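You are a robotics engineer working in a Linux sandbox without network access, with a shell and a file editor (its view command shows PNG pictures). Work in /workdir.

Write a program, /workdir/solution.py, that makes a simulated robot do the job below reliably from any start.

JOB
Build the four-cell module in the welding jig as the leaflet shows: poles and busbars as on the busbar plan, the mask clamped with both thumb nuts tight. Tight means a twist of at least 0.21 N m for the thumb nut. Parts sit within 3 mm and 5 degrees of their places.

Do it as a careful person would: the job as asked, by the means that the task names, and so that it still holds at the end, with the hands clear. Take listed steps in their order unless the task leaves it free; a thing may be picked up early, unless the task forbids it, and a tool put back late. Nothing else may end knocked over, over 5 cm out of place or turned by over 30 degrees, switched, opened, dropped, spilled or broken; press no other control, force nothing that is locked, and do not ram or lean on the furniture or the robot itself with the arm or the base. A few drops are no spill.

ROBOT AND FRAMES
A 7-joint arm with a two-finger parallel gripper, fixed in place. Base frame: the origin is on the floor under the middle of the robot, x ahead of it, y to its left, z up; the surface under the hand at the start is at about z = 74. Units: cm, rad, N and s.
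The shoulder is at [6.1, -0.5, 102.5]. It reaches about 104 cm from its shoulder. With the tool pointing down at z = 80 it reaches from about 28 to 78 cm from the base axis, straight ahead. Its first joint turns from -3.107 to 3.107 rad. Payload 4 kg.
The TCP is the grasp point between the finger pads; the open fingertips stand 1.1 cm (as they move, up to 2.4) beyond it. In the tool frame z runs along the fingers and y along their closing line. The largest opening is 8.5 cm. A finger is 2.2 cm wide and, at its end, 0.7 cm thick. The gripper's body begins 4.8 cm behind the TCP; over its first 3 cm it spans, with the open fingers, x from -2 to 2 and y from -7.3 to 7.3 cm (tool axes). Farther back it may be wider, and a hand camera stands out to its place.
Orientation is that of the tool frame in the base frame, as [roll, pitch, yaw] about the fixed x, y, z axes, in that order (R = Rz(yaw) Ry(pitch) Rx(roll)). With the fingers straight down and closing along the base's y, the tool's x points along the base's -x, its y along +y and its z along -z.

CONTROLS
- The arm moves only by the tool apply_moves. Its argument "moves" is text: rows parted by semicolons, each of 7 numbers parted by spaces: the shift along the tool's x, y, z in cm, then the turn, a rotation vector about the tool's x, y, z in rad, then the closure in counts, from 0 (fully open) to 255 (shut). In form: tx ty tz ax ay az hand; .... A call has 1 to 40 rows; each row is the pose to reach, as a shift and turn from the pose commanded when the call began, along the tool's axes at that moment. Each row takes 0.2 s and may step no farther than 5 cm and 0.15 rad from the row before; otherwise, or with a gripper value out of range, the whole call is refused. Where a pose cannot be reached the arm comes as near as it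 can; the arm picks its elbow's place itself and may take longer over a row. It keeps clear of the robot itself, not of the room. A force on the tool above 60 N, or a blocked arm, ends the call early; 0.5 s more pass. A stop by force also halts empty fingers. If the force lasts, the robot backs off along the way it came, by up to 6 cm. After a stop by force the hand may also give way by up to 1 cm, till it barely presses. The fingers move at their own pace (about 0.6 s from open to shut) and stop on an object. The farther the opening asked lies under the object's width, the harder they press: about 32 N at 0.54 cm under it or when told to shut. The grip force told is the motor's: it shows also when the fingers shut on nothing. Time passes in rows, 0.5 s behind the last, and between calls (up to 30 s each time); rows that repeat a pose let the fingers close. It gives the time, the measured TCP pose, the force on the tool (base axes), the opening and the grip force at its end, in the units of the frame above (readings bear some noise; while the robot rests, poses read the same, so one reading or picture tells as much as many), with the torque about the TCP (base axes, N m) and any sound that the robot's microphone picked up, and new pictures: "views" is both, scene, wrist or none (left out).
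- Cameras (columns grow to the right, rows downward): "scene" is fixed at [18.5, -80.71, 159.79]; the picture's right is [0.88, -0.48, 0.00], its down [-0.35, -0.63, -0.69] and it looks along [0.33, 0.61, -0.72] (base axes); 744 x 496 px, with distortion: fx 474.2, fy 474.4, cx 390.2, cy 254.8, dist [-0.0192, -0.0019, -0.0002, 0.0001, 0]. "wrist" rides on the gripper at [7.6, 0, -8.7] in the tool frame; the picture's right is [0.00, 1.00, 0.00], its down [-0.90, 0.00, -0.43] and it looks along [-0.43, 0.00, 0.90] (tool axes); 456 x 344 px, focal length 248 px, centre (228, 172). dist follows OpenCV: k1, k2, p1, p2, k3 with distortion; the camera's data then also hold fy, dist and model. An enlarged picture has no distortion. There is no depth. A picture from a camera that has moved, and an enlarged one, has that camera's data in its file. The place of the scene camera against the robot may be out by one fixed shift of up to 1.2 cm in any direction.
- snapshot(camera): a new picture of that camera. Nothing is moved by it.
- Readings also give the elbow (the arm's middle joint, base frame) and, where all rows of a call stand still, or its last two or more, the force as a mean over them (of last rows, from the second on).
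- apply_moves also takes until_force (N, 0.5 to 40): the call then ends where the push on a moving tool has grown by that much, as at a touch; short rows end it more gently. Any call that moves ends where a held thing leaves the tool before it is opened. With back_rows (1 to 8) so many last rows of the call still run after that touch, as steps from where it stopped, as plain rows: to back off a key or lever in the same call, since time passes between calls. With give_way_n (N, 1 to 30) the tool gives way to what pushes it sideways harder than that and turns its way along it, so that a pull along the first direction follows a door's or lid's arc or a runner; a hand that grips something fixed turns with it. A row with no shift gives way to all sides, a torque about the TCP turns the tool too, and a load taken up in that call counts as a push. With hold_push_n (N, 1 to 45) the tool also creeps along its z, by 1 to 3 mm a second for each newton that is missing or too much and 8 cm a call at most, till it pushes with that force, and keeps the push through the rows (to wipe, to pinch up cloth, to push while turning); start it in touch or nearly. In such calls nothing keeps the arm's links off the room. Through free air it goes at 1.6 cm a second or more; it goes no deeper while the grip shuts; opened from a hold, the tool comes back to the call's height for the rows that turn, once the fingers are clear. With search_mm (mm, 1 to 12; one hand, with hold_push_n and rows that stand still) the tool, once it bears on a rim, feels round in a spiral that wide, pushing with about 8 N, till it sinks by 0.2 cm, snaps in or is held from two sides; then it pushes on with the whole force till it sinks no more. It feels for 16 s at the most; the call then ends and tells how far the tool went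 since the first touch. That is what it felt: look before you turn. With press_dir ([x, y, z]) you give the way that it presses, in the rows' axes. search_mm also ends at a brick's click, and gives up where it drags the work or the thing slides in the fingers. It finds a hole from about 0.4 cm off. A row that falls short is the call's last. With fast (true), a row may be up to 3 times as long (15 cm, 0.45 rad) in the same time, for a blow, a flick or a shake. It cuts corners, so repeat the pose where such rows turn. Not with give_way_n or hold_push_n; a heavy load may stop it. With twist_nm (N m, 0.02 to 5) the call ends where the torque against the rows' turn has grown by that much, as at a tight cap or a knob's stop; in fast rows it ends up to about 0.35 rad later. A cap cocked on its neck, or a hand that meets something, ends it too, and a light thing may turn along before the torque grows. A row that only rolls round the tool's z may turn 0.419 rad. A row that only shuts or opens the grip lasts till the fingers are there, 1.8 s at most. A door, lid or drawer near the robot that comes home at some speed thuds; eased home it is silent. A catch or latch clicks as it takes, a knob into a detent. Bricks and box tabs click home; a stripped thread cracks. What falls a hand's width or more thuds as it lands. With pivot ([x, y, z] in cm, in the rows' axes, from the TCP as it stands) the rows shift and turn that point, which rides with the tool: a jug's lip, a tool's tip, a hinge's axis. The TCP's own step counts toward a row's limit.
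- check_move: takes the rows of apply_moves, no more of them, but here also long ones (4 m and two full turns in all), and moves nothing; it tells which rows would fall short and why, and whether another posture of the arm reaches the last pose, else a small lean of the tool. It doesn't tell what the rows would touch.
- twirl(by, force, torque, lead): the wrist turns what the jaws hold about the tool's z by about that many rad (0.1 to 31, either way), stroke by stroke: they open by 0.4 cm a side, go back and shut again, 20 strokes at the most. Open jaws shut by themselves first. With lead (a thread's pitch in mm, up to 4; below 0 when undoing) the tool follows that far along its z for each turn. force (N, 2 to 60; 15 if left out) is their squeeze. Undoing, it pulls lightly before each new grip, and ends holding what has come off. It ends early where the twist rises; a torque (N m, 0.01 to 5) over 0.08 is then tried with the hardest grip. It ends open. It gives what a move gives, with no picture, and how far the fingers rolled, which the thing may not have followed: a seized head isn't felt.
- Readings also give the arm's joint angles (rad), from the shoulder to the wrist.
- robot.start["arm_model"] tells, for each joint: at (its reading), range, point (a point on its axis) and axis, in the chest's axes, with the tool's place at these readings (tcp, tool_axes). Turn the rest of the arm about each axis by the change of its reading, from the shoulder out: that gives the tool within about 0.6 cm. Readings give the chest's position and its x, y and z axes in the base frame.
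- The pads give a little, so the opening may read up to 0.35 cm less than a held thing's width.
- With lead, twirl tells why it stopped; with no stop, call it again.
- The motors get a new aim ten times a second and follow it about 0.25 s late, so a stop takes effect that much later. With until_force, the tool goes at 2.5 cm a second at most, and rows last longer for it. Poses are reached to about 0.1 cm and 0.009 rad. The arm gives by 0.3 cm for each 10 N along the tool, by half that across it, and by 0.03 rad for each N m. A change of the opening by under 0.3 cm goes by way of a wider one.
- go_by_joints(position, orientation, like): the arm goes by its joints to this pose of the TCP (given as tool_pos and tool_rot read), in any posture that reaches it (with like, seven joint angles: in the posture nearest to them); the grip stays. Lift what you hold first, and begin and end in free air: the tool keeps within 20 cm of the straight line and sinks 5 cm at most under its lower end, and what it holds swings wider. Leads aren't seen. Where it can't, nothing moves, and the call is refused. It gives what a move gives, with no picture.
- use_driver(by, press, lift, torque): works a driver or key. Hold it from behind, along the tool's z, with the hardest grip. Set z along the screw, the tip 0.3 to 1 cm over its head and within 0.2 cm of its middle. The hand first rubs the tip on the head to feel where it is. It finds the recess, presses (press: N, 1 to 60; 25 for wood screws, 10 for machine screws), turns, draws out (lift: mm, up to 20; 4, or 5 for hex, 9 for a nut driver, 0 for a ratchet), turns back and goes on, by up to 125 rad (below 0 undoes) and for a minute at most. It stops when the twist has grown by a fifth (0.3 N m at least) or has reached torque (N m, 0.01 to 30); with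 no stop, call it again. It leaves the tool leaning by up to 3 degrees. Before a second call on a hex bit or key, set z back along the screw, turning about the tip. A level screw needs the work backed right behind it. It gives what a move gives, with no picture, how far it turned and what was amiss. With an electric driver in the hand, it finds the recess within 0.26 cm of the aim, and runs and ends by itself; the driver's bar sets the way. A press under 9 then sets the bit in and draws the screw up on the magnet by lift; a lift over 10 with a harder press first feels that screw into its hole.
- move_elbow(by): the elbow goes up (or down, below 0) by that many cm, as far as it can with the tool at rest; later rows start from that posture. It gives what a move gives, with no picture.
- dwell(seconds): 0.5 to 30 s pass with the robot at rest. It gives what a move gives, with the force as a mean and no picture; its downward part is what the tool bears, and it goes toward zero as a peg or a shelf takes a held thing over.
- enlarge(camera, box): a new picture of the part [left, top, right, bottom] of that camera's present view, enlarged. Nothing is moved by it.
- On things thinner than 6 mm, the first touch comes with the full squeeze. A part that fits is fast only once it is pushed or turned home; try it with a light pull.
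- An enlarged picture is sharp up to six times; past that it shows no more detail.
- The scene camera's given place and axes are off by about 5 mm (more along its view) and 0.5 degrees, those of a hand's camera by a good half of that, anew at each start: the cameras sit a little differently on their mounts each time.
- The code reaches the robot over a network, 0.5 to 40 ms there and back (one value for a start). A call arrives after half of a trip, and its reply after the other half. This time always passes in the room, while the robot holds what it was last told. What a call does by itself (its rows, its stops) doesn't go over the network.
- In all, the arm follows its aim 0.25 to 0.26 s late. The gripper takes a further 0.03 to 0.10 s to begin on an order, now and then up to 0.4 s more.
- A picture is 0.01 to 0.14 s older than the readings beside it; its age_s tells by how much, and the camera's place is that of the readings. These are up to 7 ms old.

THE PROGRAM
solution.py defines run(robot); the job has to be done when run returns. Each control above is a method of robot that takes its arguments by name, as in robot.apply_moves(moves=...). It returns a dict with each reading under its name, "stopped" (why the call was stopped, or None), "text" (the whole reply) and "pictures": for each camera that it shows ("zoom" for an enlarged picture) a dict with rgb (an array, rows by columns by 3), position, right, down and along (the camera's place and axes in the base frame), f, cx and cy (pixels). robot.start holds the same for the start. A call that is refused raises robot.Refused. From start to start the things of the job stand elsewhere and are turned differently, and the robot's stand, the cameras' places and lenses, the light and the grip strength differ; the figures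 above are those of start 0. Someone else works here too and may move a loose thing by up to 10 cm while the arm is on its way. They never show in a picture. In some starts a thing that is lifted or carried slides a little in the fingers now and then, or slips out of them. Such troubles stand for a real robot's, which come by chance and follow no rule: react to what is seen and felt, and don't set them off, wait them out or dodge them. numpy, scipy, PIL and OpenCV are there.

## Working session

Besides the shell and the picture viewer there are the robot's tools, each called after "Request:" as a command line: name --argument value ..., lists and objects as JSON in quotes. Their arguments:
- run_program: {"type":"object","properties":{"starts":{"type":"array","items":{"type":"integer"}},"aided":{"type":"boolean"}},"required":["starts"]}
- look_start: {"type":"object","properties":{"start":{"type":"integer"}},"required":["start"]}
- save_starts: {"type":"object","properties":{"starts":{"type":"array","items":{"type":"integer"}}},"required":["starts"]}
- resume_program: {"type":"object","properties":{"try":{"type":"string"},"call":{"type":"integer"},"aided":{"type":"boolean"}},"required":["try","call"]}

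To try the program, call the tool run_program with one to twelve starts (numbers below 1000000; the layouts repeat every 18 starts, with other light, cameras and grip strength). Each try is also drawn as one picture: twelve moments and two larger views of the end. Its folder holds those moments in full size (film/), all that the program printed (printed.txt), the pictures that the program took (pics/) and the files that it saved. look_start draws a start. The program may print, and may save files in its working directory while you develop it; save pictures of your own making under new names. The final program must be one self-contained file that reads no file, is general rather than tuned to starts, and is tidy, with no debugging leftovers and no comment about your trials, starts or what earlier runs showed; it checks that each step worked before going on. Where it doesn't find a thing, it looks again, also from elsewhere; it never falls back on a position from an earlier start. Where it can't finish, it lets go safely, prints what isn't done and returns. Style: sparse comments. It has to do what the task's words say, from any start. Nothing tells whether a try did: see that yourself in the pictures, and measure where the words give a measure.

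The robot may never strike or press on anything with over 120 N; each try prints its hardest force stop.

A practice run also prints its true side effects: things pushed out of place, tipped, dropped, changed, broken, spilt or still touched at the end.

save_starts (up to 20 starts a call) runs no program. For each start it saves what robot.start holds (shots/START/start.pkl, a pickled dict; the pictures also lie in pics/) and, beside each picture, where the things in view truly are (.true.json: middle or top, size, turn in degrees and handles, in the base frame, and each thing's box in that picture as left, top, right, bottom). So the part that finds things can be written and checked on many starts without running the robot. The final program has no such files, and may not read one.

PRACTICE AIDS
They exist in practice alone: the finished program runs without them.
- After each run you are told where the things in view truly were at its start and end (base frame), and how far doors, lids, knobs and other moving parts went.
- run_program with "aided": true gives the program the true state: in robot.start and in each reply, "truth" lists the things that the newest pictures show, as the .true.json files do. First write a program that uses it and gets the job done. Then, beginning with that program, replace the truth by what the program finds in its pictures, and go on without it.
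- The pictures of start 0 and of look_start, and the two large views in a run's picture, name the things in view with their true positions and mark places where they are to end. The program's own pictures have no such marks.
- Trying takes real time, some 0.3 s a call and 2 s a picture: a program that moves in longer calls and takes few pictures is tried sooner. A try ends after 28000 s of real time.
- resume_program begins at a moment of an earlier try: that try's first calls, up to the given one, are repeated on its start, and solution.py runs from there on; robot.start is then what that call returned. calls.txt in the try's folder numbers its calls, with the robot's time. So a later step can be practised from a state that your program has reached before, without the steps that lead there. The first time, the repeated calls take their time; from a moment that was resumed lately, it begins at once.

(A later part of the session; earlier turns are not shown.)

```bash
cd /workdir/dev; cat i_handle.py
```

```text
# ---------------------------------------------------------------- picking up and setting down

SQUARE_HOLD = np.array([0.3, 0.03, 0.1, 0.004, 0.1, 0.004])
SKEW_HOLD = np.array([0.4, 0.2, 0.4, 0.15, 0.15, 0.02])
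LIFT = 2.6


class Held(Body):
    """A part in the fingers, with the pose in which it was gripped, the opening then and the place it came from."""

    def __init__(self, shape, grip, arm):
        super().__init__(shape, inv(grip.T), True)
        self.gripped = self.anchor = self.T
        self.width, self.reading, self.source = grip.width, arm.width, arm.measured() @ self.T
        self.square = np.abs(self.T[1, :3]).max() > 0.998 or shape is NUT
        self.firm = self.square and np.linalg.norm(self.middle) < 6

    def likelihood(self, body, view):
        """A fit's score, less what speaks against it: parts slide downward, and seldom swing."""
        pads = (tip_reach(self.width) - 0.5) * EZ
        slide = apply(body.T @ inv(self.gripped), pads) - pads
        astray = np.linalg.norm(np.cross(slide, view.tool[2, :3])) + max(slide @ view.tool[2, :3], 0)
        short = overhang(view.tool @ body.T, view) if self.shape is PLATE and self.gripped[2, 2] < -0.9 else 0
        return (body.score - max(0.13, 0.8 / self.shape.radius) * astray - 0.3 * gap(body.T, self.gripped)[1]
                - 0.2 * (not between_pads(self.shape, body.T, self.width)[0]) - 0.25 * short)


class Handler(Planner):
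    """Picks parts up and sets them down."""

    def approach(self, T):
        """Goes straight to a pose nearby if that way is free."""
        poses = dense([self.arm.aim, T])
        gaps = self.room(poses, self.arm.width, self.held)
        turn = abs(self.arm.spin(T) - self.arm.present_spin())
        if gap(poses[0], T)[0] < 20 and turn < 0.8 and gaps.min() > min(gaps[0], gaps[-1], 1) - 0.1:
            self.go([T], 2.5)
        else:
            self.travel(T)

    def expect(self, body, views):
        if not self.bench.confirm(body, views):
            raise Trouble("the %s is no longer where it was" % body.shape.name, body.middle)

    def look_from_afar(self, body, pick):
        """Makes sure from a safe height that the body and the tall things round it are still in their places."""
        arm = self.arm
        T = backed(body.T @ pick.grip.T, pick.run)
        far = [P for P in (backed(T, d) for d in (11, 8, 5, 2)) if arm.reaches(P) and self.way_up(P, MAX_OPENING)
               and self.room(P[None], MAX_OPENING)[0] > 1]
        if not far:
            far = [self.viewpoint(body.middle, 26, np.clip(arm.spin(T), -2.3, 2.3)), self.way_up(T, pick.opening)[-1]]
        shot, spin = (body.middle, body.shape.radius + 1.5), arm.spin(T)
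        views = []
        if edge_on(body.shape, pick.grip.width):
            views = self.look_round(body.middle, 25, [(spin - np.copysign(1.3, spin), (0, 0))], [shot])
        self.travel(next(P for P in far if P is not None))
        arm.rest()
        tall = [other for other in self.bench.loose if other is not body and other.shape in (CELL, PLATE)
                and np.linalg.norm(other.middle - body.middle) < 22 and not self.setbacks]
        views.append(self.picture(*shot))
        self.expect(body, views)
        whole = [self.picture()] if tall else []
        for other in tall:
            if self.bench.exposure(other, whole) > 0.7:
                self.expect(other, whole)
        return views

    def close_on(self, body, pick, views):
        """Looks once more from close by, puts the fingers round the body and shuts them."""
        arm = self.arm
        arm.set_opening(pick.opening)
        self.approach(backed(body.T @ pick.grip.T, pick.run))
        arm.rest()
        close = [self.picture(body.middle, body.shape.radius + 0.5)]
        if not edge_on(body.shape, pick.grip.width):
            self.expect(body, close)
        self.bench.confirm(body, close + views)
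        T = body.T @ pick.grip.T
        if gap(arm.aim, T)[1] > 0.2:
            raise Trouble("the %s lies otherwise than it seemed" % body.shape.name)
        self.go([backed(T, pick.run - 0.3), T], 0.5, until_force=8)
        if gap(arm.aim, T)[0] > 0.45:
            self.go([backed(arm.aim, pick.run)], 1.0)
            raise Trouble("the fingers met something beside the %s" % body.shape.name, body.middle)
        floor = min(supports(body.middle, self.bench.fixtures))
        flat = body.shape in (SEPARATOR, COVER) + BUSBARS and apply(body.T, body.shape.blocks[0, :3])[2] < floor + 0.4
        if flat and pick.grip.width > 4:
            # So thin an edge is only caught with the fingertips right on what the part lies on.
            arm.set_opening(min(pick.opening, pick.grip.width + 0.9))
            self.go([shifted(arm.aim, -0.8 * EZ)], 0.12, until_force=3)
        arm.set_opening(pick.grip.width - pick.squeeze)
        if arm.width > pick.grip.width + 0.3:
            arm.rest(1.0)
        width = arm.width
        if not (0.1 if pick.grip.rough else pick.grip.width - 0.45) <= width <= pick.grip.width + 0.45:
            arm.set_opening(pick.opening)
            self.go([backed(arm.aim, pick.run)], 1.0)
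            raise Trouble("the grip on the %s is %.1f cm wide" % (body.shape.name, width), body.middle)

    def take(self, body, seats):
        """Grips the body and lifts it. Returns where it is to go and whether that is its seat."""
        arm = self.arm
        pick = self.plan(body, seats)[0]
        try:
            views = self.look_from_afar(body, pick)
            pick, goal, final = self.plan(body, seats)
            self.close_on(body, pick, views)
        except Trouble:
            self.failed.append(body.T @ pick.grip.T)
            if body.shape is LINK and body.score < 0.6 and self.setbacks:
                self.bench.forget(body)
            raise
        self.bench.loose.remove(body)
        self.held = Held(body.shape, pick.grip, arm)
        if not self.go([shifted(arm.aim, LIFT * EZ)], 0.5, until_force=20):
            self.bench.loose.append(self.let_go())
            raise Trouble("the %s does not come free" % body.shape.name, body.middle)
        return goal, final

    def measure_hold(self, anew=False):
        """Finds the part's pose between the fingers; anew, it also allows for its having slid."""
        held, arm = self.held, self.arm
        arm.rest()
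        self.check_hold()
        radius = min(held.shape.radius, 9) + (1.5 if anew else 0.6)
        view = self.picture(apply(arm.aim @ held.T, held.shape.middle), radius)
        slack, scene = SQUARE_HOLD if held.square else SKEW_HOLD, self.bench.scene()
        before, worth = held.T, functools.partial(held.likelihood, view=view)
        fit([held], [view], scene, (0.5, 0.25, 0.1), slack, [held.anchor])
        poses = slid_poses(held.shape, held.gripped, view, held.square) if anew or worth(held) < 0.62 else []
        others = [Body(held.shape, T, True) for T in poses + [held.gripped]]
        for other in others:
            fit([other], [view], scene, (0.4, 0.2, 0.1), slack * [1, 1, 3, 1, 1, 1])
        best = max(others, key=worth)
        if worth(best) > worth(held) + 0.05:
            held.T, held.anchor, held.score = best.T, best.T, best.score
        if held.score < 0.4:
            held.T = before
            arm.rest()
            self.check_hold()
            raise Trouble("the %s is not seen in the fingers" % held.shape.name, arm.aim[:3, 3])
        return view

    def let_go(self, run=4.0):
        """Opens the fingers and backs away from the part, which is returned as it then stands."""
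        arm, held = self.arm, self.held
        body = Body(held.shape, arm.measured() @ held.T)
        poses = np.array([backed(arm.aim, d) for d in (0.3, 1, 2, 3)])
        openings = [min(held.width + spare, MAX_OPENING) for spare in (1.6, 1.1, 0.7)]
        self.held = None
        arm.set_opening(max(openings, key=lambda opening: round(min(self.room(poses, opening).min(), 0.2), 2)))
        if run:
            self.go([backed(arm.aim, run)], 0.8)
        return body

    def set_down(self, place, low=True):
        """Lowers the held part till it, or else a fingertip, touches what it is to rest on."""
        held = self.held
        floor = max(supports(apply(place, held.shape.middle), self.bench.fixtures))
        if lean(place @ inv(held.T)) > 2:
            return self.lay_over(place)
        self.travel(shifted(place, 4 * EZ) @ inv(held.T), low)
        try:
            self.measure_hold(True)
        except Trouble:
            if self.held is None:
                raise
        T = place @ inv(held.T)
        if not self.arm.reaches(T) or lean(T) > MAX_LEAN + 0.2:
            T = self.arm.aim
        T = shifted(T, (floor - min(lowest(held.shape, T @ held.T), lowest(hand_shape(held.width, True), T))) * EZ)
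        if self.go([shifted(T, 2 * EZ), shifted(T, 0.6 * EZ)], 0.5, until_force=8):
            self.go([shifted(T, -0.6 * EZ)], 0.12, until_force=3)
        body = self.let_go(5)
        body.T = self.settled(body.shape, body.T)
        self.bench.loose.append(body)

    def lay_over(self, place):
        """Lets the loosely held mask hang, stands it on its far end and lays it over to the other side."""
        held, arm, ground = self.held, self.arm, self.bench.ground
        grip = Grip(inv(held.T), held.width)
        end = np.array([np.copysign(MASK.high[0], -grip.T[0, 3]), 0, 1.6])
        self.go([shifted(arm.aim, (HANG - LIFT) * EZ)], 0.8)
        held.T = inv(swung(grip, 1.0).T)
        T = place @ swung(grip, SWING).T
        T = shifted(T, np.r_[apply(place, end)[:2], ground] - apply(T @ held.T, end))
        self.travel(shifted(T, 4 * EZ))
        self.go([shifted(T, -3 * EZ)], 0.25, until_force=4)
        spoke = apply(arm.aim, (tip_reach(held.width) - 0.8) * EZ) - [*apply(place, end)[:2], ground]
        length, away = np.linalg.norm(spoke), -np.sign(end[0]) * place[:3, 0]
        slopes = np.linspace(np.arcsin(spoke[2] / length), 0.18, 12)[1:]
        self.go([shifted(arm.aim, length * (np.cos(slope) * away + np.sin(slope) * EZ) - spoke) for slope in slopes], 0.5)
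        self.go([shifted(arm.aim, -3 * EZ)], 0.15, until_force=5)
        self.let_go(5)
        self.bench.loose.append(Body(MASK, place))

    def slide_clear(self, body):
        """Draws a part that cannot be gripped to a barer place, with the fingertips on its face, if there is a way."""
        arm, found = self.arm, self.plan_slide(body)
        if found is None:
            return False
        T, shift = found
        arm.set_opening(0)
        self.travel(shifted(T, 2 * EZ))
        self.go([shifted(T, -0.8 * EZ)], 0.2, until_force=3)
        self.go([shifted(arm.aim, shift)], 0.5, hold_push_n=7, press_dir=(-arm.aim[2, :3]).tolist())
        arm.aim = arm.measured()
        self.go([shifted(arm.aim, 3 * EZ)], 0.8, until_force=20)
        body.T = shifted(body.T, shift)
        self.look_again(body.middle)
        return True

    def put_aside(self):
        """Leaves the held part on a bare place of the table."""
        held = self.held
        body, grip = Body(held.shape, self.arm.aim @ held.T), Grip(inv(held.T), held.width)
        for rest, margin in itertools.product(rests(held.shape), MARGINS):
            if can_leave(held.shape, grip, rest):
                place = self.resting_place(body, grip, self.resting_poses(body, rest, margin), margin, set())
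                if place is not None:
                    return self.set_down(place, low=False)
        spots = self.free_spots(body, MARGINS[1])
        if not len(spots):
            raise Trouble("there is no place to put the %s down" % held.shape.name)
        T = self.arm.with_spin(spots[0], -EZ, 0)
        self.set_down(shifted(T @ held.T, (T[2, 3] - min(lowest(held.shape, T @ held.T), T[2, 3] - 2.5)) * EZ), low=False)
```

```bash
cd /workdir/dev; cat j_job.py
```

```text
# ---------------------------------------------------------------- the job

# Heights above its seat at which a part enters something narrow.
GATES = {PLATE: (WALL_TOP,), SEPARATOR: (WALL_TOP,), CELL: (STACK_TOP, 9.8, WALL_TOP), COVER: (1.0, 0.4),
         LINK: (0.6,), RED_BAR: (0.6,), BLACK_BAR: (0.6,), MASK: (2.1, 0.45), NUT: (0.5,)}
NUDGES = [(0, 0), (0, 0), (0, 1), (0, -1), (1, 0), (-1, 0), (0, 2), (0, -2)]
MASK_SEAT = BOSS_TOP + 0.15
PITCH, THREAD_START = 0.125, 0.95
SNUG, TIGHT = 0.07, 0.32
PATIENCE = 16

# The module in the order of the leaflet, in the jig's frame: x to the back, y to the left.
STEPS = (
    [(PLATE, pose([0, y, 0], QUARTER)) for y in PLATE_SEATS]
    + [(SEPARATOR, pose([0, y, 0], QUARTER)) for y in SLOT_SEATS]
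    + [(CELL, pose([0, y, 0], QUARTER.T if k % 2 else QUARTER)) for k, y in enumerate(CELL_SEATS)]
    + [(COVER, pose([0, 0, STACK_TOP], QUARTER))]
    + [(LINK, pose([x * POLE_ROW, y, BOSS_TOP], QUARTER)) for x, y in zip((1, -1, 1), SLOT_SEATS)]
    + [(shape, pose([-POLE_ROW, y, BOSS_TOP], QUARTER)) for shape, y in ((RED_BAR, 5.92), (BLACK_BAR, -5.92))]
    + [(MASK, pose([0, 0, MASK_SEAT], QUARTER))]
    + [(NUT, pose([0, y, MASK_SEAT + 1.9])) for y in POST_SEATS]
)


class Builder(Handler):
    """Fits the parts one after the other."""

    mask_down = clamped = False

    def seats(self, shape, seat):
        """The poses that count as the seat."""
        seat = self.bench.jig.T @ seat
        if shape is NUT:
            return [seat @ pose(rotation=rot(angle * EZ)) for angle in np.arange(0, 2 * PI, PI / 6)]
        return [seat] if shape is CELL else [seat, seat @ HALF_TURN]

    def sits(self, body, seats):
        apart = body.middle - apply(seats[0], body.shape.middle)
        if body.shape is NUT:
            return np.linalg.norm(apart[:2]) < 0.3 and -0.4 < apart[2] < THREAD_START + 0.25 and body.T[2, 2] > 0.98
        leeway = [0.28, 0.28, 0.45 if body.shape in BUSBARS else 0.28]
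        return np.linalg.norm(apart / leeway) < 1 and min(gap(body.T, seat)[1] for seat in seats) < 0.07

    def choose(self, shape, seats):
        """The part of this shape to be fitted next: one that is in the way, or else the handiest."""
        bench = self.bench
        if not any(body.shape is shape for body in bench.loose):
            self.hunt(shape)
        bodies = [body for body in bench.loose if body.shape is shape]
        bodies.sort(key=lambda body: np.linalg.norm(body.middle - self.arm.shoulder) - 50 * body.T[2, 2]
                    - 200 * bench.in_the_way(body))
        if not bodies:
            raise Trouble("no %s is in sight" % shape.name)
        for body in bodies:
            if self.grippable(body, seats):
                return body
        if self.setbacks % 2 == (shape is not SEPARATOR) and bodies[0].score > 0.5 and self.slide_clear(bodies[0]):
            raise Trouble("the %s had to be slid clear" % shape.name)
        faint = shape in SMALL and bodies[0].score < 0.5
        if faint or not (self.setbacks and self.make_way(bodies[0], seats)) and self.setbacks % 3 == 2:
            bench.forget(bodies[0])
            raise Trouble("what seemed a %s cannot be gripped" % shape.name)
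        return bodies[0]

    def make_way(self, body, seats):
        """Moves aside a part that keeps the fingers from the body, if there is one."""
        loose, needed = self.bench.loose, [body] + [self.bench.rack] * (body.shape is SEPARATOR)
        for other in [other for other in loose if other is not body and clearance(other.shape, other.T, needed, 9)[0] < 9]:
            loose.remove(other)
            hinders = self.grippable(body, seats)
            loose.append(other)
            if hinders and self.grippable(other, []):
                self.set_down(self.take(other, [])[0])
                return True
        return False

    def fetch(self, shape, seats):
        """Ends with such a part in the grip that it is fitted in; returns its seat."""
        body = self.choose(shape, seats)
        for _ in range(5):
            goal, final = self.take(body, seats)
            if final:
                return goal
            self.set_down(goal)
            body = self.bench.loose[-1]
        raise Trouble("the %s could not be set upright" % shape.name, body.middle)

    def height(self, seat):
        return (self.arm.measured() @ self.held.T)[2, 3] - seat[2, 3]

    def line_up(self, goal):
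        """Brings the held part to a pose close by, checking in pictures."""
        corners = np.array([self.held.shape.low, self.held.shape.high * [1, 1, 0]])
        T = goal @ inv(self.held.T)
        for _ in range(2):
            self.go([T], 0.8)
            view = self.measure_hold()
            if np.abs(apply(view.tool @ self.held.T, corners) - apply(goal, corners))[:, :2].max() < 0.09:
                break
            T = goal @ inv(self.held.T) @ blend(np.eye(4), inv(view.tool) @ self.arm.aim, 0.4)
        else:
            self.go([T], 0.8)

    def gates(self, seat):
        in_rack = self.held.shape is SEPARATOR and np.linalg.norm((seat - self.bench.jig.T)[:3, 3]) > 10
        return (RIB_TOP,) if in_rack else GATES[self.held.shape]

    def hover(self, seat):
        """Carries the part to just above its seat."""
        held = self.held
        self.travel(shifted(seat, (self.gates(seat)[0] + 3.5) * EZ) @ inv(held.T), low=True)
        self.measure_hold(True)
        T = seat @ inv(held.T)
        if not self.arm.allows(T) or self.room(T[None], held.width)[0] < -0.35 or lean(T) > 0.1 and held.shape is NUT:
            raise Trouble("the %s sits askew in the fingers" % held.shape.name)

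    def lower(self, seat, firmness):
        """Lowers the part, slowly where it is narrow, till something bears it."""
        for gate in self.gates(seat) + (0,):
            for level, speed, force in ((gate + 0.35, 0.5, 9), (gate - 0.45, 0.12, 5)):
                drop = self.height(seat) - level
                if drop > 0.2 and not self.go([shifted(self.arm.aim, -drop * EZ)], speed, until_force=force * firmness):
                    return

    def give_way(self):
        """Moves with a push from the side, if there is one."""
        push = self.arm.rest() * [1, 1, 0]
        if np.linalg.norm(push) < 1.2:
            return False
        give = 0.015 + 0.0003 * np.sum(self.held.T[:3, 3] ** 2)
        self.go([shifted(self.arm.aim, 0.3 * EZ + unit(push) * min(give * np.linalg.norm(push), 0.2))], 0.3)
        return True

    def insert(self, seat):
        shape, gates = self.held.shape, self.gates(seat)
        level, stops = gates[0] + 0.4, []
        for attempt, nudge in enumerate(NUDGES):
            self.line_up(shifted(seat, np.r_[0.12 * np.array(nudge), level]))
            for _ in range(4):
                self.lower(seat, 1 + 0.15 * attempt)
                if self.height(seat) > 0.15:
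                    self.measure_hold()
                level = self.height(seat) + 0.5
                if level < 0.7:
                    return
                if not self.give_way():
                    # Twice at one height past the last narrow place is the seat: the part has slid in the fingers.
                    stops.append(self.arm.aim[2, 3])
                    past = level < min(gates[-1], 2.9) or shape in BUSBARS and level < 0.85
                    if past and np.ptp(stops[-2:]) < 0.15 < len(stops) - 1:
                        return
                    break
            self.go([shifted(self.arm.aim, (level - self.height(seat)) * EZ)], 0.5)
        self.go([shifted(self.arm.aim, (gates[0] + 1 - level) * EZ)], 0.6)
        raise Trouble("the %s does not go in" % shape.name, seat[:3, 3])

    def put_aside(self):
        """A separator, which would fall over on the table, goes back into the slot that it came from."""
        slot, self.held.source = self.held.source, None
        if self.held.shape is not SEPARATOR or slot is None or slot[2, 2] < 0.99:
            return super().put_aside()
        self.hover(slot)
        self.insert(slot)
        self.bench.loose.append(self.let_go())
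        self.bench.loose[-1].T = slot

    def feel_stud(self, seat):
        """Makes sure that the stud is in the held nut, which then cannot be moved sideways."""
        arm = self.arm
        for _ in range(2):
            T = shifted(arm.aim, 0.08 * EZ)
            free = self.go([T, shifted(T, 0.4 * T[:3, 1])], 0.08, until_force=3.5)
            self.go([T], 0.2)
            if not free:
                self.held.T = self.held.anchor = inv(T) @ seat
                return
            if arm.send([T] * 3, hold_push_n=6, search_mm=6):
                break
        self.go([shifted(arm.aim, 1.5 * EZ)], 0.4)
        raise Trouble("the thumb nut does not find its stud")

    def best_fit(self, body, views, favour):
        """The body as the views show it, at its seat or near it; a pose that counts as seated is favoured so much."""
        scene = self.bench.scene(body)
        tries = [Body(body.shape, T) for T in [body.seat] + [shifted(body.T, rise * EZ) for rise in (0, 0.35, 0.7)]]
        fit(tries[:1], views, scene, (0.25, 0.15, 0.1), np.array([0.1, 0.1, 0.02, 0.01, 0.01, 0.02]))
        for other in tries[1:]:
            fit([other], views, scene, (0.4, 0.2, 0.1), np.array([0.3, 0.3, 0.3, 0.1, 0.1, 0.1]))
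        return max(tries, key=lambda other: other.score + favour * self.sits(other, [body.seat]))

    def inspect(self, body):
        """Checks from two sides that the body sits in its seat, and that others of its kind are still in theirs."""
        bench, arm, shape = self.bench, self.arm, body.shape
        top = apply(body.seat, (shape.high[2] - 1) * EZ)
        arm.rest()
        near = np.linalg.norm(arm.aim[:3, 3] - top) < 9 and lean(arm.aim) < 1
        views = [self.picture(top, min(shape.radius, 9) + 0.6)] if near else []
        middle, spin = np.r_[bench.jig.T[:2, 3], top[2]], np.clip(arm.present_spin(), -2.2, 2.2)
        stations = [(spin - np.copysign(2.2, spin), (0, 0)), (spin, (0, 0))][:2 - len(views)]
        views += self.look_round((middle + top) / 2, 23, stations, [(middle, 9.5)])
        seen = self.best_fit(body, views, 0.1)
        if seen.score < max(0.52 - 0.06 * self.setbacks, 0.3):
            raise Trouble("the %s is not seen in its seat" % shape.name, top)
        if not self.sits(seen, [body.seat]):
            body.T = seen.T
            raise Trouble("the %s is not down in its seat" % shape.name, top if self.setbacks else None)
        if shape is CELL and redness(seen.T @ HALF_TURN, views) > redness(seen.T, views) + 0.15:
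            body.T = seen.T @ HALF_TURN
            raise Trouble("the cell's poles are the wrong way round")
        kin = [other for other in bench.mounted if other.shape is shape or {other.shape, shape} <= set(BUSBARS)]
        bench.mount(body)
        for other in kin:
            seen = self.best_fit(other, views, 0.15)
            if seen.evidence > 10 and (seen.score < 0.35 or not self.sits(seen, [other.seat])):
                bench.mounted.remove(other)
                bench.loose.append(other)
                raise Trouble("a fitted %s has left its seat" % other.shape.name, other.middle)

    def reach_for(self, nut):
        """Puts the open fingers round a nut that is on its stud."""
        arm = self.arm
        position = nut.middle - NUT.middle + fitting_grips(NUT)[0].T[:3, 3]
        T = pose(position, axes(-EZ, arm.aim[:3, 1]))
        if gap(arm.aim, T)[0] < 0.25 and arm.width > 3.5:
            return
        arm.set_opening(4.4)
        if np.linalg.norm((arm.aim[:3, 3] - position)[:2]) > 0.6:
            self.go([backed(arm.aim, 3)], 0.8)
            T = arm.with_spin(position, -EZ, 0)
            self.travel(backed(T, 3))
        if not self.go([T], 0.5, until_force=8) and gap(arm.aim, T)[0] > 0.4:
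            self.go([backed(arm.aim, 3)], 1.0)
            raise Trouble("the fingers met something beside the thumb nut", nut.middle)

    def nut_gap(self, nut, seat):
        """Measures how far the nut between the open fingers stands above the mask."""
        self.arm.rest()
        view = self.picture(nut.middle, 2.8)
        tries = [Body(NUT, pose([*seat[:2, 3], nut.middle[2] - NUT.middle[2] - drop])) for drop in (0, 0.3, 0.6, -0.3)]
        for body in tries:
            fit([body], [view], self.bench.scene(nut), (0.3, 0.15, 0.1), np.array([0.03, 0.03, 0.5, 0.02, 0.02, 1e-3]))
        best = max(tries, key=lambda body: body.score)
        if best.score < 0.45 or not self.sits(best, [seat]):
            self.go([backed(self.arm.aim, 4)], 0.8)
            raise Trouble("the thumb nut is not seen on its stud", nut.middle)
        nut.T, nut.score = pose([*seat[:2, 3], best.T[2, 3]]), best.score
        return nut.T[2, 3] - seat[2, 3]

    def run_down(self, nut, seat):
        """Screws the nut down till it is just short of the mask, which one nut alone would tip."""
        height = start = self.nut_gap(nut, seat)
        for count in range(7):
            if height < 0.34:
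                return
            if count >= 2 and height > start - 0.15:
                break
            self.reach_for(nut)
            turn, snug = self.arm.twirl(min((height - 0.22) / PITCH * 2 * PI, 15.7), SNUG, PITCH)
            nut.T[2, 3] -= turn / (2 * PI) * PITCH / 2
            height = self.nut_gap(nut, seat)
            if snug and height < 0.5:
                return
            if snug:
                self.arm.twirl(-3, TIGHT, PITCH)
        self.go([backed(self.arm.aim, 4)], 0.8)
        nut.caught = height < THREAD_START - 0.25
        raise Trouble("the thumb nut does not run down its stud", nut.middle)

    def tighten(self, torque):
        """Turns the nut between the fingers till the torque is met, a little less where they slip; returns how far."""
        total = 0
        for share in (1, 0.92, 0.85, 0.8):
            turn, met = self.arm.twirl(15.7, share * torque, PITCH)
            total += turn
            if met:
                return total
        self.go([backed(self.arm.aim, 4)], 0.8)
        raise Trouble("a thumb nut does not get tight")

    def clamp(self):
        """Brings the mask down level, then tightens the nuts by turns, as each one eases the other."""
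        nuts = self.bench.mounted[-2:]
        if not self.mask_down:
            self.reach_for(nuts[1])
            self.tighten(SNUG)
            self.arm.twirl(-4, TIGHT, PITCH)
            self.mask_down = True
        turns = []
        for nut in nuts * 3:
            nut.T[2, 3] = nut.seat[2, 3] + 0.1 * (len(turns) < 2)
            self.reach_for(nut)
            turns.append(self.tighten(TIGHT))
            if len(turns) > 2 and max(turns[-2:]) < 1.5:
                break
        self.clamped = True
        self.go([backed(self.arm.aim, 3)], 0.8)

    def pending(self):
        """The numbers of the steps that are still to be done."""
        return sorted(set(range(len(STEPS))) - {body.step for body in self.bench.mounted})

    def do_step(self, step):
        bench, (shape, seat) = self.bench, STEPS[step]
        seats = self.seats(shape, seat)
        there = [body for body in bench.loose if body.shape is shape and self.sits(body, seats)]
        if there and getattr(there[0], "caught", True):
            body = there[0]
            seat = min(seats, key=lambda seat: gap(seat, body.T)[1])
            if shape is NUT:
                self.reach_for(body)
        else:
            seat = self.fetch(shape, seats)
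            self.hover(seat)
            goal = shifted(seat, THREAD_START * EZ * (shape is NUT))
            self.insert(goal)
            if shape is NUT:
                self.feel_stud(goal)
            body = self.let_go(0 if shape is NUT else 4)
            bench.loose.append(body)
        body.step, body.seat = step, seat
        if shape is NUT:
            self.run_down(body, seat)
            bench.mount(body)
        else:
            self.inspect(body)

    def recover(self, trouble):
        if self.held is not None:
            self.put_aside()
        if trouble.place is not None:
            self.look_again(trouble.place)
            if self.bench.lacking(STOCK) and self.setbacks == 1:
                self.search_table()

    def build(self):
        surveyed, trouble = False, None
        while not self.clamped and self.setbacks < PATIENCE:
            try:
                if trouble is not None:
                    self.recover(trouble)
                if not surveyed:
                    self.take_stock()
                    surveyed = True
                elif self.pending():
                    self.do_step(self.pending()[0])
                else:
                    self.clamp()
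                self.setbacks, self.leads, trouble = 0, None, None
            except Trouble as setback:
                print("Setback: %s." % setback)
                self.setbacks, trouble = self.setbacks + 1, setback

    def withdraw(self):
        """Puts down whatever is held and takes the hand clear."""
        for _ in range(3):
            try:
                if self.held is not None:
                    self.put_aside()
                up = self.way_up(self.arm.aim, self.arm.width) or [self.arm.aim]
                self.go(up + [backed(up[-1], 5)] * self.arm.reaches(backed(up[-1], 5)))
                return
            except Trouble as setback:
                print("Setback: %s." % setback)


def run(robot):
    builder = Builder(robot)
    builder.build()
    builder.withdraw()
    if builder.clamped:
        print("The module is built and both thumb nuts are tight.")
    else:
        left = collections.Counter(STEPS[step][0].name for step in builder.pending())
        print("Not done:", ", ".join(["fitting %d x %s" % (count, name) for name, count in left.items()]
                                     + ["tightening the thumb nuts"]))
```

```bash
cd /workdir/dev; cat f_bench.py; cat x_dev.py; cat /tmp/x_drop2.py
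```

```text
# ---------------------------------------------------------------- what stands on the table

TABLE_HEIGHT = 74.0
BESIDE_JIG = {TRAY: (-3.5, -30.5, -0.4), RACK: (-2.5, 30, -0.4)}


class Bench:
    """The fixtures and the parts, where they were last seen."""

    def __init__(self):
        self.table = Body(TABLE, pose([50, 0, TABLE_HEIGHT]))
        self.jig = self.tray = self.rack = self.border = None
        self.fixtures, self.loose, self.mounted, self.doubts = [self.table], [], [], []

    @property
    def ground(self):
        return self.table.T[2, 3]

    def scene(self, but=None):
        return [body for body in self.fixtures + self.loose + self.mounted if body is not but]

    def holder(self, shape):
        return self.rack if shape in TALL else self.tray

    def in_the_way(self, body):
        return bool(clearance(body.shape, body.T, [self.jig] + self.mounted)[0] < 1)

    def inset(self, places):
        """How far within the table's border each place lies."""
        sides = unit(np.roll(self.border, -1, 0) - self.border)
        within = places[:, None] - self.border
        return np.min(sides[:, 0] * within[..., 1] - sides[:, 1] * within[..., 0], axis=1)

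    def places(self, step, centre=None, radius=None, beyond=1.5):
        """A grid of places on the table, or on the part of it round a centre."""
        low, high = self.border.min(0) - beyond, self.border.max(0) + beyond
        grid = np.stack(np.meshgrid(*(np.arange(a, b, step) for a, b in zip(low, high))), -1).reshape(-1, 2)
        if centre is None:
            centre, radius = np.zeros(2), 93 + beyond
        grid = grid[np.linalg.norm(grid - centre[:2], axis=1) < radius]
        return grid[self.inset(grid) > -beyond]

    def align(self, bodies, views, reaches, slack, good):
        """Fits fixtures together with the camera's seat on the hand, from other guesses too if the jig fits badly."""
        guess, poses = View.fix, [body.T for body in bodies]
        for shift in (0 * EX, 0.6 * EX, -0.6 * EX, 0.6 * EY, -0.6 * EY):
            View.fix = shifted(guess, shift)
            for body, T in zip(bodies, poses):
                body.T = T
            fit(bodies, views, self.scene(), reaches, slack, calibrate=True)
            if self.jig.score > good:
                return
        View.fix = np.eye(4)
        raise Trouble("the jig is not clearly in sight")

    def find_fixtures(self, views):
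        balance(views)
        self.fixtures, self.loose = [self.table], []
        grid = np.array(list(itertools.product(range(10, 96), range(-90, 91), [self.ground])))
        green = (votes(grid, views, GREEN) > 0.55).reshape(86, 181).astype(np.uint8)
        green = cv2.morphologyEx(green, cv2.MORPH_OPEN, np.ones((3, 3), np.uint8)).ravel() > 0
        self.border = cv2.convexHull(grid[green, :2].astype(np.float32))[:, 0].astype(float)
        found = seek(JIG, 1, views, self.places(2), self.ground, [], 0.2)
        if not found:
            raise Trouble("the jig is not in sight")
        self.jig = Body(JIG, levelled(found[0].T, self.ground + 1.2))
        self.align([self.jig], views, (2, 1.4, 1, 0.5, 0.25), LEVEL, 0.5)
        self.tray, self.rack = (Body(shape, self.jig.T @ pose(place)) for shape, place in BESIDE_JIG.items())
        self.fixtures = [self.table, self.jig, self.tray, self.rack]
        for body in (self.tray, self.rack):
            fit([body], views, self.fixtures, (1.5, 0.7, 0.3), LEVEL)
            if body.score < 0.4:
                for found in seek(body.shape, 1, views, self.places(2), self.ground, self.scene(body), 0.3):
                    body.T = levelled(found.T, self.ground + 0.8)
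        fit(self.fixtures[1:], views, self.fixtures, (0.5, 0.25), LEVEL, calibrate=True)
        for shape, side in ((LEAFLET, 1), (PLAN, -1)):
            places = self.places(LOOKS[shape].step, beyond=20)
            behind, left = (places - self.jig.T[:2, 3] - [10, -10]).T
            self.fixtures += seek(shape, 1, views, places[(behind > 0) & (side * left > 0)], self.ground, self.fixtures, 0.3)
        # The table stands with its left end to a wall.
        self.fixtures.append(Body(WALL, pose([0, self.border[:, 1].max() + 2.5, self.ground])))

    def exposure(self, body, views):
        """The largest share of the body that one of the views shows."""
        points = apply(body.T, body.shape.spots[:, :3])
        return max(in_sight(points, view, self.scene(body)).mean() for view in views)

    def confirm(self, body, views):
        """Refits the body to fresh views; tells whether it is still there."""
        near = climb(body.shape, body.T, views, np.array([0.6, 0.6, 0.05, 0.02, 0.02, 0.15]))[0]
        tries = [Body(body.shape, T) for T in (body.T.copy(), near)]
        for fresh in tries:
            settle(fresh, views, self.scene(body), slack=np.array([0.5, 0.5, 0.15, 0.06, 0.06, 0.1]))
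        fresh = tries[int(tries[1].score > tries[0].score + 0.05)]
        if body.shape is NUT:
            fresh.T[:3, :3] = rot(aligning(body.T[:3, 2], fresh.T[:3, 2])) @ body.T[:3, :3]
        if fresh.score >= GOOD_FIT:
            body.T, body.score = fresh.T, fresh.score
        return fresh.score >= GOOD_FIT

    def review(self, views, bodies):
        """Forgets those of the bodies that the views should show and do not."""
        for body in list(bodies):
            if self.exposure(body, views) > 0.6 and not self.confirm(body, views):
                self.forget(body)

    def review_signs(self, views):
        """Finds anew a sign that no longer stands where it did."""
        for sign in [body for body in self.fixtures if body.shape in (LEAFLET, PLAN) and self.exposure(body, views) > 0.5]:
            old = Body(sign.shape, sign.T)
            settle(old, views, self.scene(sign), slack=RESTING)
            if old.score < 0.5:
                places = self.places(LOOKS[sign.shape].step, sign.middle, 12, 30)
                for found in seek(sign.shape, 1, views, places, self.ground, self.fixtures[:4], max(old.score + 0.15, 0.5)):
                    sign.T = found.T

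    def mount(self, body):
        self.loose.remove(body)
        self.mounted.append(body)
        if body.shape is not NUT:
            body.T = body.seat

    def forget(self, body):
        self.loose.remove(body)
        self.doubts.append(body)

    def missing(self, shape):
        return STOCK[shape] - sum(body.shape is shape for body in self.loose + self.mounted)

    def lacking(self, shapes):
        return [shape for shape in shapes if self.missing(shape) > 0]

    def find_parts(self, shapes, views, centre=None, radius=None, tumbled=False, beyond=1.5):
        """Looks for those parts of these shapes that are not accounted for."""
        for shape in self.lacking(shapes):
            places = self.places(LOOKS[shape].step, centre, radius, beyond)
            self.loose += seek(shape, self.missing(shape), views, places, self.ground, self.scene(),
                               GOOD_FIT + 0.05 * tumbled, tumbled, self.doubts)


# ================= development tracing (not part of the final program)
import time as _time, pickle as _pickle, traceback as _tb
np.set_printoptions(suppress=True, precision=2, linewidth=200)
_log = open("trace.txt", "w")
_st = dict(n=0, pic=0, depth=0, t=0.0)
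def LOG(*a):
    print("%6.1f #%d" % (_st["t"], _st["n"]), " " * _st["depth"], *a, file=_log, flush=True)
def _p(T):
    return "%s r%s" % (T[:3, 3], np.round(np.degrees(rotvec(T[:3, :3])), 1))
_init = Arm.__init__
def _ai(s, robot):
    _st["start"] = dict(arm_model=robot.start["arm_model"], f=robot.start["pictures"]["wrist"]["f"]); _init(s, robot)
Arm.__init__ = _ai
_send = Arm.send
def _as(s, poses, grips=None, **o):
    r = _send(s, poses, grips, **o)
    if not r and not s.reply["stopped"]:
        LOG("SHORT", len(poses), _p(poses[-1]), "got", _p(s.measured()), s.reply["joint angles"], " | ".join(l for l in s.reply["text"].split("\n") if not l.startswith(("t:", "tool_", "ft_", "moment", "width", "grasp_f", "joint an", "chest"))))
    return r
Arm.send = _as
class _Robot:
    def __init__(s, r): s.r, s.start, s.Refused = r, r.start, r.Refused
    def __getattr__(s, name):
        def call(**k):
            _st["n"] += 1
            r = getattr(s.r, name)(**k)
            _st["t"] = r.get("t", _st["t"])
            if name in ("snapshot", "enlarge"):
                _st["pic"] += 1
            else:
                opts = {a: b for a, b in k.items() if a != "moves"}
                if r.get("stopped") or "heard" in r["text"] or "reach" in r["text"] or name not in ("apply_moves", "dwell") or (opts and name != "dwell" and np.linalg.norm(r.get("ft_force", 0)) > 7):
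                    txt = r["text"] if name not in ("apply_moves", "dwell") or (r.get("stopped") and not opts) or "reach" in r["text"] or "heard" in r["text"] else (r["stopped"] or "")[:90]
                    txt = " | ".join(l for l in txt.split("\n") if not l.startswith(("t:", "tool_", "ft_", "moment", "width", "grasp_f", "joint an", "elbow", "chest")))
                    LOG(name, opts, np.array(r.get("tool_pos", 0)), "F", np.array(r.get("ft_force", 0)), "w", r.get("width"), txt)
            return r
        return call
_views = []
def _wrap(cls, name, after=None, quiet=False):
    old = getattr(cls, name)
    def new(self, *a, **k):
        if not quiet: LOG(name, *[x.shape.name + _p(x.T) if isinstance(x, Body) else x.name if isinstance(x, Shape) else "" for x in a])
        _st["depth"] += not quiet
        t = _time.process_time()
        try:
            r = old(self, *a, **k)
        except Trouble as e:
            if not getattr(e, "seen", 0): LOG("TROUBLE", name, e); e.seen = 1
            raise
        finally:
            _st["depth"] -= not quiet
        if after: after(self, r, *a)
        if quiet and _time.process_time() - t > 4: LOG(name, "cpu %.0f" % (_time.process_time() - t))
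        return r
    setattr(cls, name, new)
def _b(b): return (b.shape.name, b.T.copy(), b.held, b.score, getattr(b, "width", 0))
def _state(m):
    B = m.bench
    return dict(fix=View.fix, gain=View.gain, border=B.border, fixtures=[_b(b) for b in B.fixtures], loose=[_b(b) for b in B.loose],
                mounted=[_b(b) for b in B.mounted], held=m.held and _b(m.held), aim=m.arm.aim, grip=m.arm.grip)
def _keep(m, v, *a):
    c = v.reported
    _views.append(dict(n=_st["n"], pic=dict(rgb=cv2.imencode(".jpg", v.rgb, [cv2.IMWRITE_JPEG_QUALITY, 97, cv2.IMWRITE_JPEG_SAMPLING_FACTOR, cv2.IMWRITE_JPEG_SAMPLING_FACTOR_444])[1].tobytes(), f=v.f, cx=v.centre[0] + .5, cy=v.centre[1] + .5, position=c[:3, 3], along=c[:3, 2], down=c[:3, 1]), width=v.opening, state=_state(m)))
_states = {}
def _mark(m, *a): _states[_st["n"]] = _state(m)
_wrap(Mover, "picture", _keep, True)
def _stock(m, r):
    LOG("fix", _p(View.fix), "ground", m.bench.ground)
    for b in m.bench.scene(): LOG("  ", b.shape.name, _p(b.T), "%.2f" % b.score)
_wrap(Mover, "take_stock", _stock)
_wrap(Bench, "find_parts", None, True)
_seek = seek
def seek(shape, count, views, places, *a):
    t = _time.process_time(); r = _seek(shape, count, views, places, *a)
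    if _st["n"] > 50 or len(r) < count: LOG("seek", shape.name, count, len(places), "tumbled" * bool(a[3:4] and a[3]), [_p(b.T) + " %.2f" % b.score for b in r], "cpu %.0f" % (_time.process_time() - t))
    return r
_wrap(Planner, "plan", lambda m, r, body, *a: LOG("plan final", r[2], "open %.1f/%.1f run %.1f lean %.2f/%.2f spin %.2f merit %.2f" % (r[0].opening, r[0].grip.width, r[0].run, lean(body.T @ r[0].grip.T), lean(r[1] @ r[0].grip.T), m.arm.spin(body.T @ r[0].grip.T), r[0].merit), "to", _p(r[1])), True)
_wrap(Bench, "confirm", lambda m, r, body, *a: LOG("confirm", body.shape.name, r, _p(body.T), "%.2f" % body.score), True)
def _hold(m, v, *a):
    P = inv(m.bench.jig.T) @ v.tool @ m.held.T
    LOG("hold", m.held.T[:3, 3], "pitch %.1f" % np.degrees(np.arctan2(m.held.T[0, 2], -m.held.T[2, 2])), "%.2f" % m.held.score, "jig", P[:3, 3], "up", np.degrees(P[:2, 2]), "yaw %.1f" % np.degrees(np.arctan2(P[1, 0], P[0, 0])), "w", m.arm.width, "F", m.arm.force)
_wrap(Handler, "measure_hold", _hold, True)
_wrap(Mover, "side_way", lambda m, r, T: LOG("side way", r and len(r)), True)
_wrap(Planner, "plan_slide", lambda m, r, b: LOG("plan slide", r and (_p(inv(b.T) @ r[0]), "lean %.2f" % lean(r[0]), r[1])), True)
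for _n in ("slide_clear", "take", "set_down", "put_aside", "lay_over"): _wrap(Handler, _n, _mark)
for _n in ("look_again", "search_table"): _wrap(Mover, _n, _mark)
_wrap(Handler, "let_go", lambda m, b, *a: LOG("left at", _p(inv(m.bench.jig.T) @ b.T)), True)
_wrap(Builder, "nut_gap", lambda m, r, nut, seat: LOG("nut gap %.2f score %.2f" % (r, nut.score), "tool", (inv(seat) @ m.arm.measured())[:3, 3]), True)
_wrap(Builder, "give_way", lambda m, r: LOG("give way", r), True)
for _n in ("feel_stud", "hover", "insert", "run_down", "clamp", "reach_for"): _wrap(Builder, _n, _mark)
_wrap(Builder, "lower", lambda m, r, seat, *a: LOG("lowered to %.2f" % m.height(seat)), True)
_wrap(Builder, "best_fit", lambda m, b, body, views, favour: LOG("inspect" if favour < 0.13 else "recheck", b.shape.name, _p(inv(body.seat) @ b.T), "%.2f ev %.0f views %d" % (b.score, b.evidence, len(views))), True)
_wrap(Builder, "inspect", None, True)
_wrap(Mover, "crossing", lambda m, r, up, down, bows, wanted: wanted > 2 and LOG("low route %.1f" % r[1], len(up), len(down), "top %.0f" % max(P[2, 3] for P in r[0])), True)
_wrap(Builder, "recover", None)
_wrap(Builder, "make_way", None)
_unt = Mover.untwist
def _u(m):
    LOG("UNTWIST", m.arm.reply["joint angles"]); _unt(m); LOG("untwisted", m.arm.reply["joint angles"])
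Mover.untwist = _u
_mount = Builder.do_step
def _f(m, *a):
    _mark(m); LOG("STEP", a[0], STEPS[a[0]][0].name, m.arm.reply["joint angles"])
    try: return _mount(m, *a)
    except Trouble as e:
        if not getattr(e, "seen", 0): LOG("TROUBLE mount", e); e.seen = 1
        raise
Builder.do_step = _f
_run = run
def run(robot):
    t = _time.time()
    try:
        _run(_Robot(robot))
    except Exception:
        LOG(_tb.format_exc()); print(_tb.format_exc()[-300:])
    finally:
        LOG("END real %.0f cpu %.0f" % (_time.time() - t, _time.process_time()))
        _pickle.dump(dict(views=_views, states=_states, start=_st.get("start")), open("trace.pkl", "wb"))

# practice only: lets go of small parts on their way to the jig, to rehearse the recovery
_D = dict(count=collections.Counter(), armed=False, rng=None)
_hov = Builder.hover
def _h(m, seat):
    if _D["rng"] is None:
        _D["rng"] = np.random.default_rng(int(abs(View.fix[0, 3]) * 1e6)); _D["first"] = _D["rng"].integers(1, 6)
    k = "nut" if m.held.shape is NUT else "bar" if m.held.shape in BUSBARS else None
    _D["count"][k] += 1
    _D["armed"] = k == "nut" and _D["count"][k] in (1, 3, 4) or k == "bar" and _D["count"][k] == _D["first"]
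    try: return _hov(m, seat)
    finally: _D["armed"] = False
Builder.hover = _h
_snd = Arm.send
def _s(a, poses, grips=None, **o):
    if _D["armed"] and len(poses) > 6:
        _D["armed"] = False
        k = int(_D["rng"].integers(3, len(poses) - 3))
        LOG("FORCED DROP", poses[k][:3, 3])
        _snd(a, poses[:k + 3], [a.grip] * k + [closure(min(a.width + 1.5, 8.5))] * 3)
        _snd(a, [a.aim] * 3, [255] * 3)
        return False
    return _snd(a, poses, grips, **o)
Arm.send = _s
def _c(m): m.clamped = True
Builder.clamp = _c
def _r(m, nut, seat): m.go([backed(m.arm.aim, 4)], 0.8)
Builder.run_down = _r
PATIENCE = 9
```

```bash
cd /workdir; ls runs | tail -12; grep -n "FORCED DROP" runs/036_start161/trace.txt; tail -n 60 runs/036_start161/trace.txt | cut -c1-420
```

```text
035_start166
035_start167
036_start156
036_start157
036_start158
036_start159
036_start160
036_start161
036_start162
036_start163
036_start165
036_start166
309: 762.0 #497   FORCED DROP [ 40.45 -42.83  89.97]
468:1106.7 #729   FORCED DROP [ 44.56 -17.08 100.22]
1180.2 #766   apply_moves {} [ 58.57 -25.13  81.32] F [0.1 0.6 0.6] w 4.32 out of reach, approached as far as the arm can: row 3 (row 3: joint 6 at its end (1 is at the shoulder); short by 3.1 cm and 0.0 rad) | joints allow a turn about the tool's z of: [5.236, -0.873]
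1180.2 #766   SHORT 21 [58.52 -7.33 88.66] r[108.  108.  -32.8] got [ 58.57 -25.13  81.32] r[-93.3 -93.3 -49.9] [-0.798, 1.567, -0.412, 0.164, -0.36, 2.056, 2.157] elbow: [35.36, -30.52, 102.91] | out of reach, approached as far as the arm can: row 3 (row 3: joint 6 at its end (1 is at the shoulder); short by 3.1 cm and 0.0 rad) | joints allow a turn about the tool's z of: [5.236, -0.873]
1180.2 #766   TROUBLE take the arm was stopped: out of reach
1180.2 #766  recover 
1180.2 #766  STEP 16 thumb nut [-0.798, 1.567, -0.412, 0.164, -0.36, 2.056, 2.157]
1180.2 #766  plan final False open 4.9/2.7 run 2.7 lean 0.20/0.20 spin -0.45 merit 2.61 to [ 58.5  -25.5   73.97] r[ 0.  0. 45.]
1180.2 #766  take thumb nut[ 36.01 -66.3   73.97] r[-0.   0.   3.2] 
1180.2 #766   plan final False open 4.9/2.7 run 2.7 lean 0.20/0.20 spin -0.45 merit 2.61 to [ 58.5  -25.5   73.97] r[ 0.  0. 45.]
1182.4 #767   apply_moves {} [ 58.54 -25.23  81.44] F [-0.3  0.3  0.1] w 4.32 out of reach, approached as far as the arm can: row 1 (row 1: joint 6 at its end (1 is at the shoulder); short by 1.1 cm and 0.0 rad) | joints allow a turn about the tool's z of: [5.236, -0.873]
1182.4 #767   SHORT 30 [ 35.85 -63.3   90.21] r[ 124.8 -118.1   12.3] got [ 58.54 -25.23  81.44] r[-93.4 -93.3 -49.9] [-0.798, 1.567, -0.412, 0.161, -0.36, 2.059, 2.157] elbow: [34.73, -30.55, 102.89] | out of reach, approached as far as the arm can: row 1 (row 1: joint 6 at its end (1 is at the shoulder); short by 1.1 cm and 0.0 rad) | joints allow a turn about the tool's z of: [5.236, -0.873]
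1182.4 #767   TROUBLE take the arm was stopped: out of reach
1182.4 #767  recover 
1182.4 #767  STEP 16 thumb nut [-0.798, 1.567, -0.412, 0.161, -0.36, 2.059, 2.157]
1182.4 #767  plan final False open 4.9/2.7 run 2.8 lean 0.20/0.20 spin 1.61 merit 2.86 to [ 58.5  -25.5   73.97] r[0. 0. 0.]
1182.4 #767  take thumb nut[ 36.01 -66.3   73.97] r[-0.   0.   3.2] 
1182.4 #767   plan final False open 4.9/2.7 run 2.8 lean 0.20/0.20 spin 1.61 merit 2.86 to [ 58.5  -25.5   73.97] r[0. 0. 0.]
1184.7 #768   apply_moves {} [ 58.54 -25.38  81.48] F [-0.5 -1.5  0.9] w 4.32 out of reach, approached as far as the arm can: row 1 (row 1: joint 6 at its end (1 is at the shoulder); short by 1.0 cm and 0.0 rad) | joints allow a turn about the tool's z of: [5.236, -0.873]
1184.7 #768   SHORT 21 [ 37.07 -65.61  81.47] r[168.7  50.3 -16.6] got [ 58.54 -25.38  81.48] r[-93.5 -93.4 -50. ] [-0.803, 1.583, -0.572, 0.136, -0.208, 2.066, 2.138] elbow: [34.72, -30.68, 102.35] | out of reach, approached as far as the arm can: row 1 (row 1: joint 6 at its end (1 is at the shoulder); short by 1.0 cm and 0.0 rad) | joints allow a turn about the tool's z of: [5.236, -0.873]
1184.7 #768   TROUBLE take the arm was stopped: out of reach
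1184.7 #768  recover 
1184.7 #768  STEP 16 thumb nut [-0.803, 1.583, -0.572, 0.136, -0.208, 2.066, 2.138]
1184.7 #768  plan final False open 4.9/2.7 run 2.8 lean 0.20/0.20 spin -2.34 merit 2.68 to [ 58.5  -25.5   73.97] r[  0.    0.  112.5]
1184.7 #768  take thumb nut[ 36.01 -66.3   73.97] r[-0.   0.   3.2] 
1184.7 #768   plan final False open 4.9/2.7 run 2.8 lean 0.20/0.20 spin -2.34 merit 2.68 to [ 58.5  -25.5   73.97] r[  0.    0.  112.5]
1186.9 #769   apply_moves {} [ 58.48 -25.4   81.59] F [-0.6  0.2 -0.8] w 4.32 out of reach, approached as far as the arm can: row 1 (row 1: joint 6 at its end (1 is at the shoulder); short by 1.0 cm and 0.0 rad) | joints allow a turn about the tool's z of: [5.236, -0.873]
1186.9 #769   SHORT 40 [ 35.76 -63.24  94.79] r[ 11.3 167.9  -1.2] got [ 58.48 -25.4   81.59] r[-93.3 -93.4 -49.9] [-0.803, 1.581, -0.571, 0.136, -0.208, 2.07, 2.138] elbow: [34.9, -30.77, 102.24] | out of reach, approached as far as the arm can: row 1 (row 1: joint 6 at its end (1 is at the shoulder); short by 1.0 cm and 0.0 rad) | joints allow a turn about the tool's z of: [5.236, -0.873]
1186.9 #769   TROUBLE take the arm was stopped: out of reach
1186.9 #769  recover 
1186.9 #769  STEP 16 thumb nut [-0.803, 1.581, -0.571, 0.136, -0.208, 2.07, 2.138]
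1186.9 #769  plan final False open 4.9/2.7 run 2.8 lean 0.20/0.20 spin 0.80 merit 2.77 to [ 64.5  -34.5   73.97] r[0. 0. 0.]
1186.9 #769  take thumb nut[ 36.01 -66.3   73.97] r[-0.   0.   3.2] 
1186.9 #769   plan final False open 4.9/2.7 run 2.8 lean 0.20/0.20 spin 0.80 merit 2.77 to [ 64.5  -34.5   73.97] r[0. 0. 0.]
1189.1 #770   apply_moves {} [ 58.49 -25.53  81.69] F [-0.4  0.4 -0.2] w 4.32 out of reach, approached as far as the arm can: row 1 (row 1: joint 6 at its end (1 is at the shoulder); short by 1.0 cm and 0.0 rad) | joints allow a turn about the tool's z of: [5.236, -0.873]
1189.1 #770   SHORT 23 [ 33.32 -64.94  90.3 ] r[171.8 -40.9  16.9] got [ 58.49 -25.53  81.69] r[-93.9 -93.  -50.2] [-0.812, 1.573, -0.572, 0.155, -0.209, 2.056, 2.136] elbow: [34.62, -31.0, 102.96] | out of reach, approached as far as the arm can: row 1 (row 1: joint 6 at its end (1 is at the shoulder); short by 1.0 cm and 0.0 rad) | joints allow a turn about the tool's z of: [5.236, -0.873]
1189.1 #770   TROUBLE take the arm was stopped: out of reach
1189.1 #770  recover 
1189.1 #770  STEP 16 thumb nut [-0.812, 1.573, -0.572, 0.155, -0.209, 2.056, 2.136]
1189.1 #770  plan final False open 4.9/2.7 run 2.8 lean 0.20/0.20 spin -1.29 merit 2.95 to [ 58.5  -25.5   73.97] r[ 0.  0. 90.]
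1189.1 #770  take thumb nut[ 36.01 -66.3   73.97] r[-0.   0.   3.2] 
1189.1 #770   plan final False open 4.9/2.7 run 2.8 lean 0.20/0.20 spin -1.29 merit 2.95 to [ 58.5  -25.5   73.97] r[ 0.  0. 90.]
1191.3 #771   apply_moves {} [ 58.44 -25.82  81.81] F [ 0.9 -0.1  0.4] w 4.32 out of reach, approached as far as the arm can: row 1 (row 1: joint 6 at its end (1 is at the shoulder); short by 0.9 cm and 0.0 rad) | joints allow a turn about the tool's z of: [5.236, -0.873]
1191.3 #771   SHORT 37 [ 38.03 -64.05  90.31] r[  69.2 -154.8    6.8] got [ 58.44 -25.82  81.81] r[-94.  -93.  -50.2] [-0.815, 1.597, -0.876, 0.124, 0.082, 2.068, 2.108] elbow: [34.32, -31.16, 101.97] | out of reach, approached as far as the arm can: row 1 (row 1: joint 6 at its end (1 is at the shoulder); short by 0.9 cm and 0.0 rad) | joints allow a turn about the tool's z of: [5.236, -0.873]
1191.3 #771   TROUBLE take the arm was stopped: out of reach
1191.3 #771  recover 
1191.3 #771  STEP 16 thumb nut [-0.815, 1.597, -0.876, 0.124, 0.082, 2.068, 2.108]
1191.3 #771  plan final False open 4.9/2.7 run 2.8 lean 0.20/0.20 spin 0.80 merit 2.29 to [ 64.5  -34.5   73.97] r[0. 0. 0.]
1191.3 #771  take thumb nut[ 36.01 -66.3   73.97] r[-0.   0.   3.2] 
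1191.3 #771   plan final False open 4.9/2.7 run 2.8 lean 0.20/0.20 spin 0.80 merit 2.29 to [ 64.5  -34.5   73.97] r[0. 0. 0.]
1193.4 #772   apply_moves {} [ 58.35 -25.79  82.  ] F [-0.1  0.8 -0.5] w 4.32 out of reach, approached as far as the arm can: row 1 (row 1: joint 6 at its end (1 is at the shoulder); short by 0.8 cm and 0.0 rad) | joints allow a turn about the tool's z of: [5.236, -0.873]
1193.4 #772   SHORT 23 [ 33.32 -64.94  90.3 ] r[171.8 -40.9  16.9] got [ 58.35 -25.79  82.  ] r[-93.8 -93.5 -50.2] [-0.827, 1.583, -0.874, 0.161, 0.08, 2.049, 2.112] elbow: [33.75, -31.48, 102.64] | out of reach, approached as far as the arm can: row 1 (row 1: joint 6 at its end (1 is at the shoulder); short by 0.8 cm and 0.0 rad) | joints allow a turn about the tool's z of: [5.236, -0.873]
1193.4 #772   TROUBLE take the arm was stopped: out of reach
1193.4 #772  recover 
1193.4 #772  STEP 16 thumb nut [-0.827, 1.583, -0.874, 0.161, 0.08, 2.049, 2.112]
1193.4 #772  plan final False open 4.9/2.7 run 2.7 lean 0.20/0.20 spin -0.45 merit 2.26 to [ 58.5  -25.5   73.97] r[ 0.  0. 45.]
1193.4 #772  take thumb nut[ 36.01 -66.3   73.97] r[-0.   0.   3.2] 
1193.4 #772   plan final False open 4.9/2.7 run 2.7 lean 0.20/0.20 spin -0.45 merit 2.26 to [ 58.5  -25.5   73.97] r[ 0.  0. 45.]
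1195.5 #773   apply_moves {} [ 58.29 -26.16  82.3 ] F [-0.4  0.8  0.2] w 4.32 out of reach, approached as far as the arm can: row 1 (row 1: joint 6 at its end (1 is at the shoulder); short by 0.9 cm and 0.0 rad) | joints allow a turn about the tool's z of: [5.236, -0.873]
1195.5 #773   SHORT 30 [ 35.85 -63.3   90.21] r[ 124.8 -118.1   12.3] got [ 58.29 -26.16  82.3 ] r[-94.  -93.6 -50.3] [-0.824, 1.587, -0.873, 0.131, 0.08, 2.07, 2.114] elbow: [33.86, -31.41, 102.37] | out of reach, approached as far as the arm can: row 1 (row 1: joint 6 at its end (1 is at the shoulder); short by 0.9 cm and 0.0 rad) | joints allow a turn about the tool's z of: [5.236, -0.873]
1195.5 #773   TROUBLE take the arm was stopped: out of reach
1196.2 #774  END real 841 cpu 118
```

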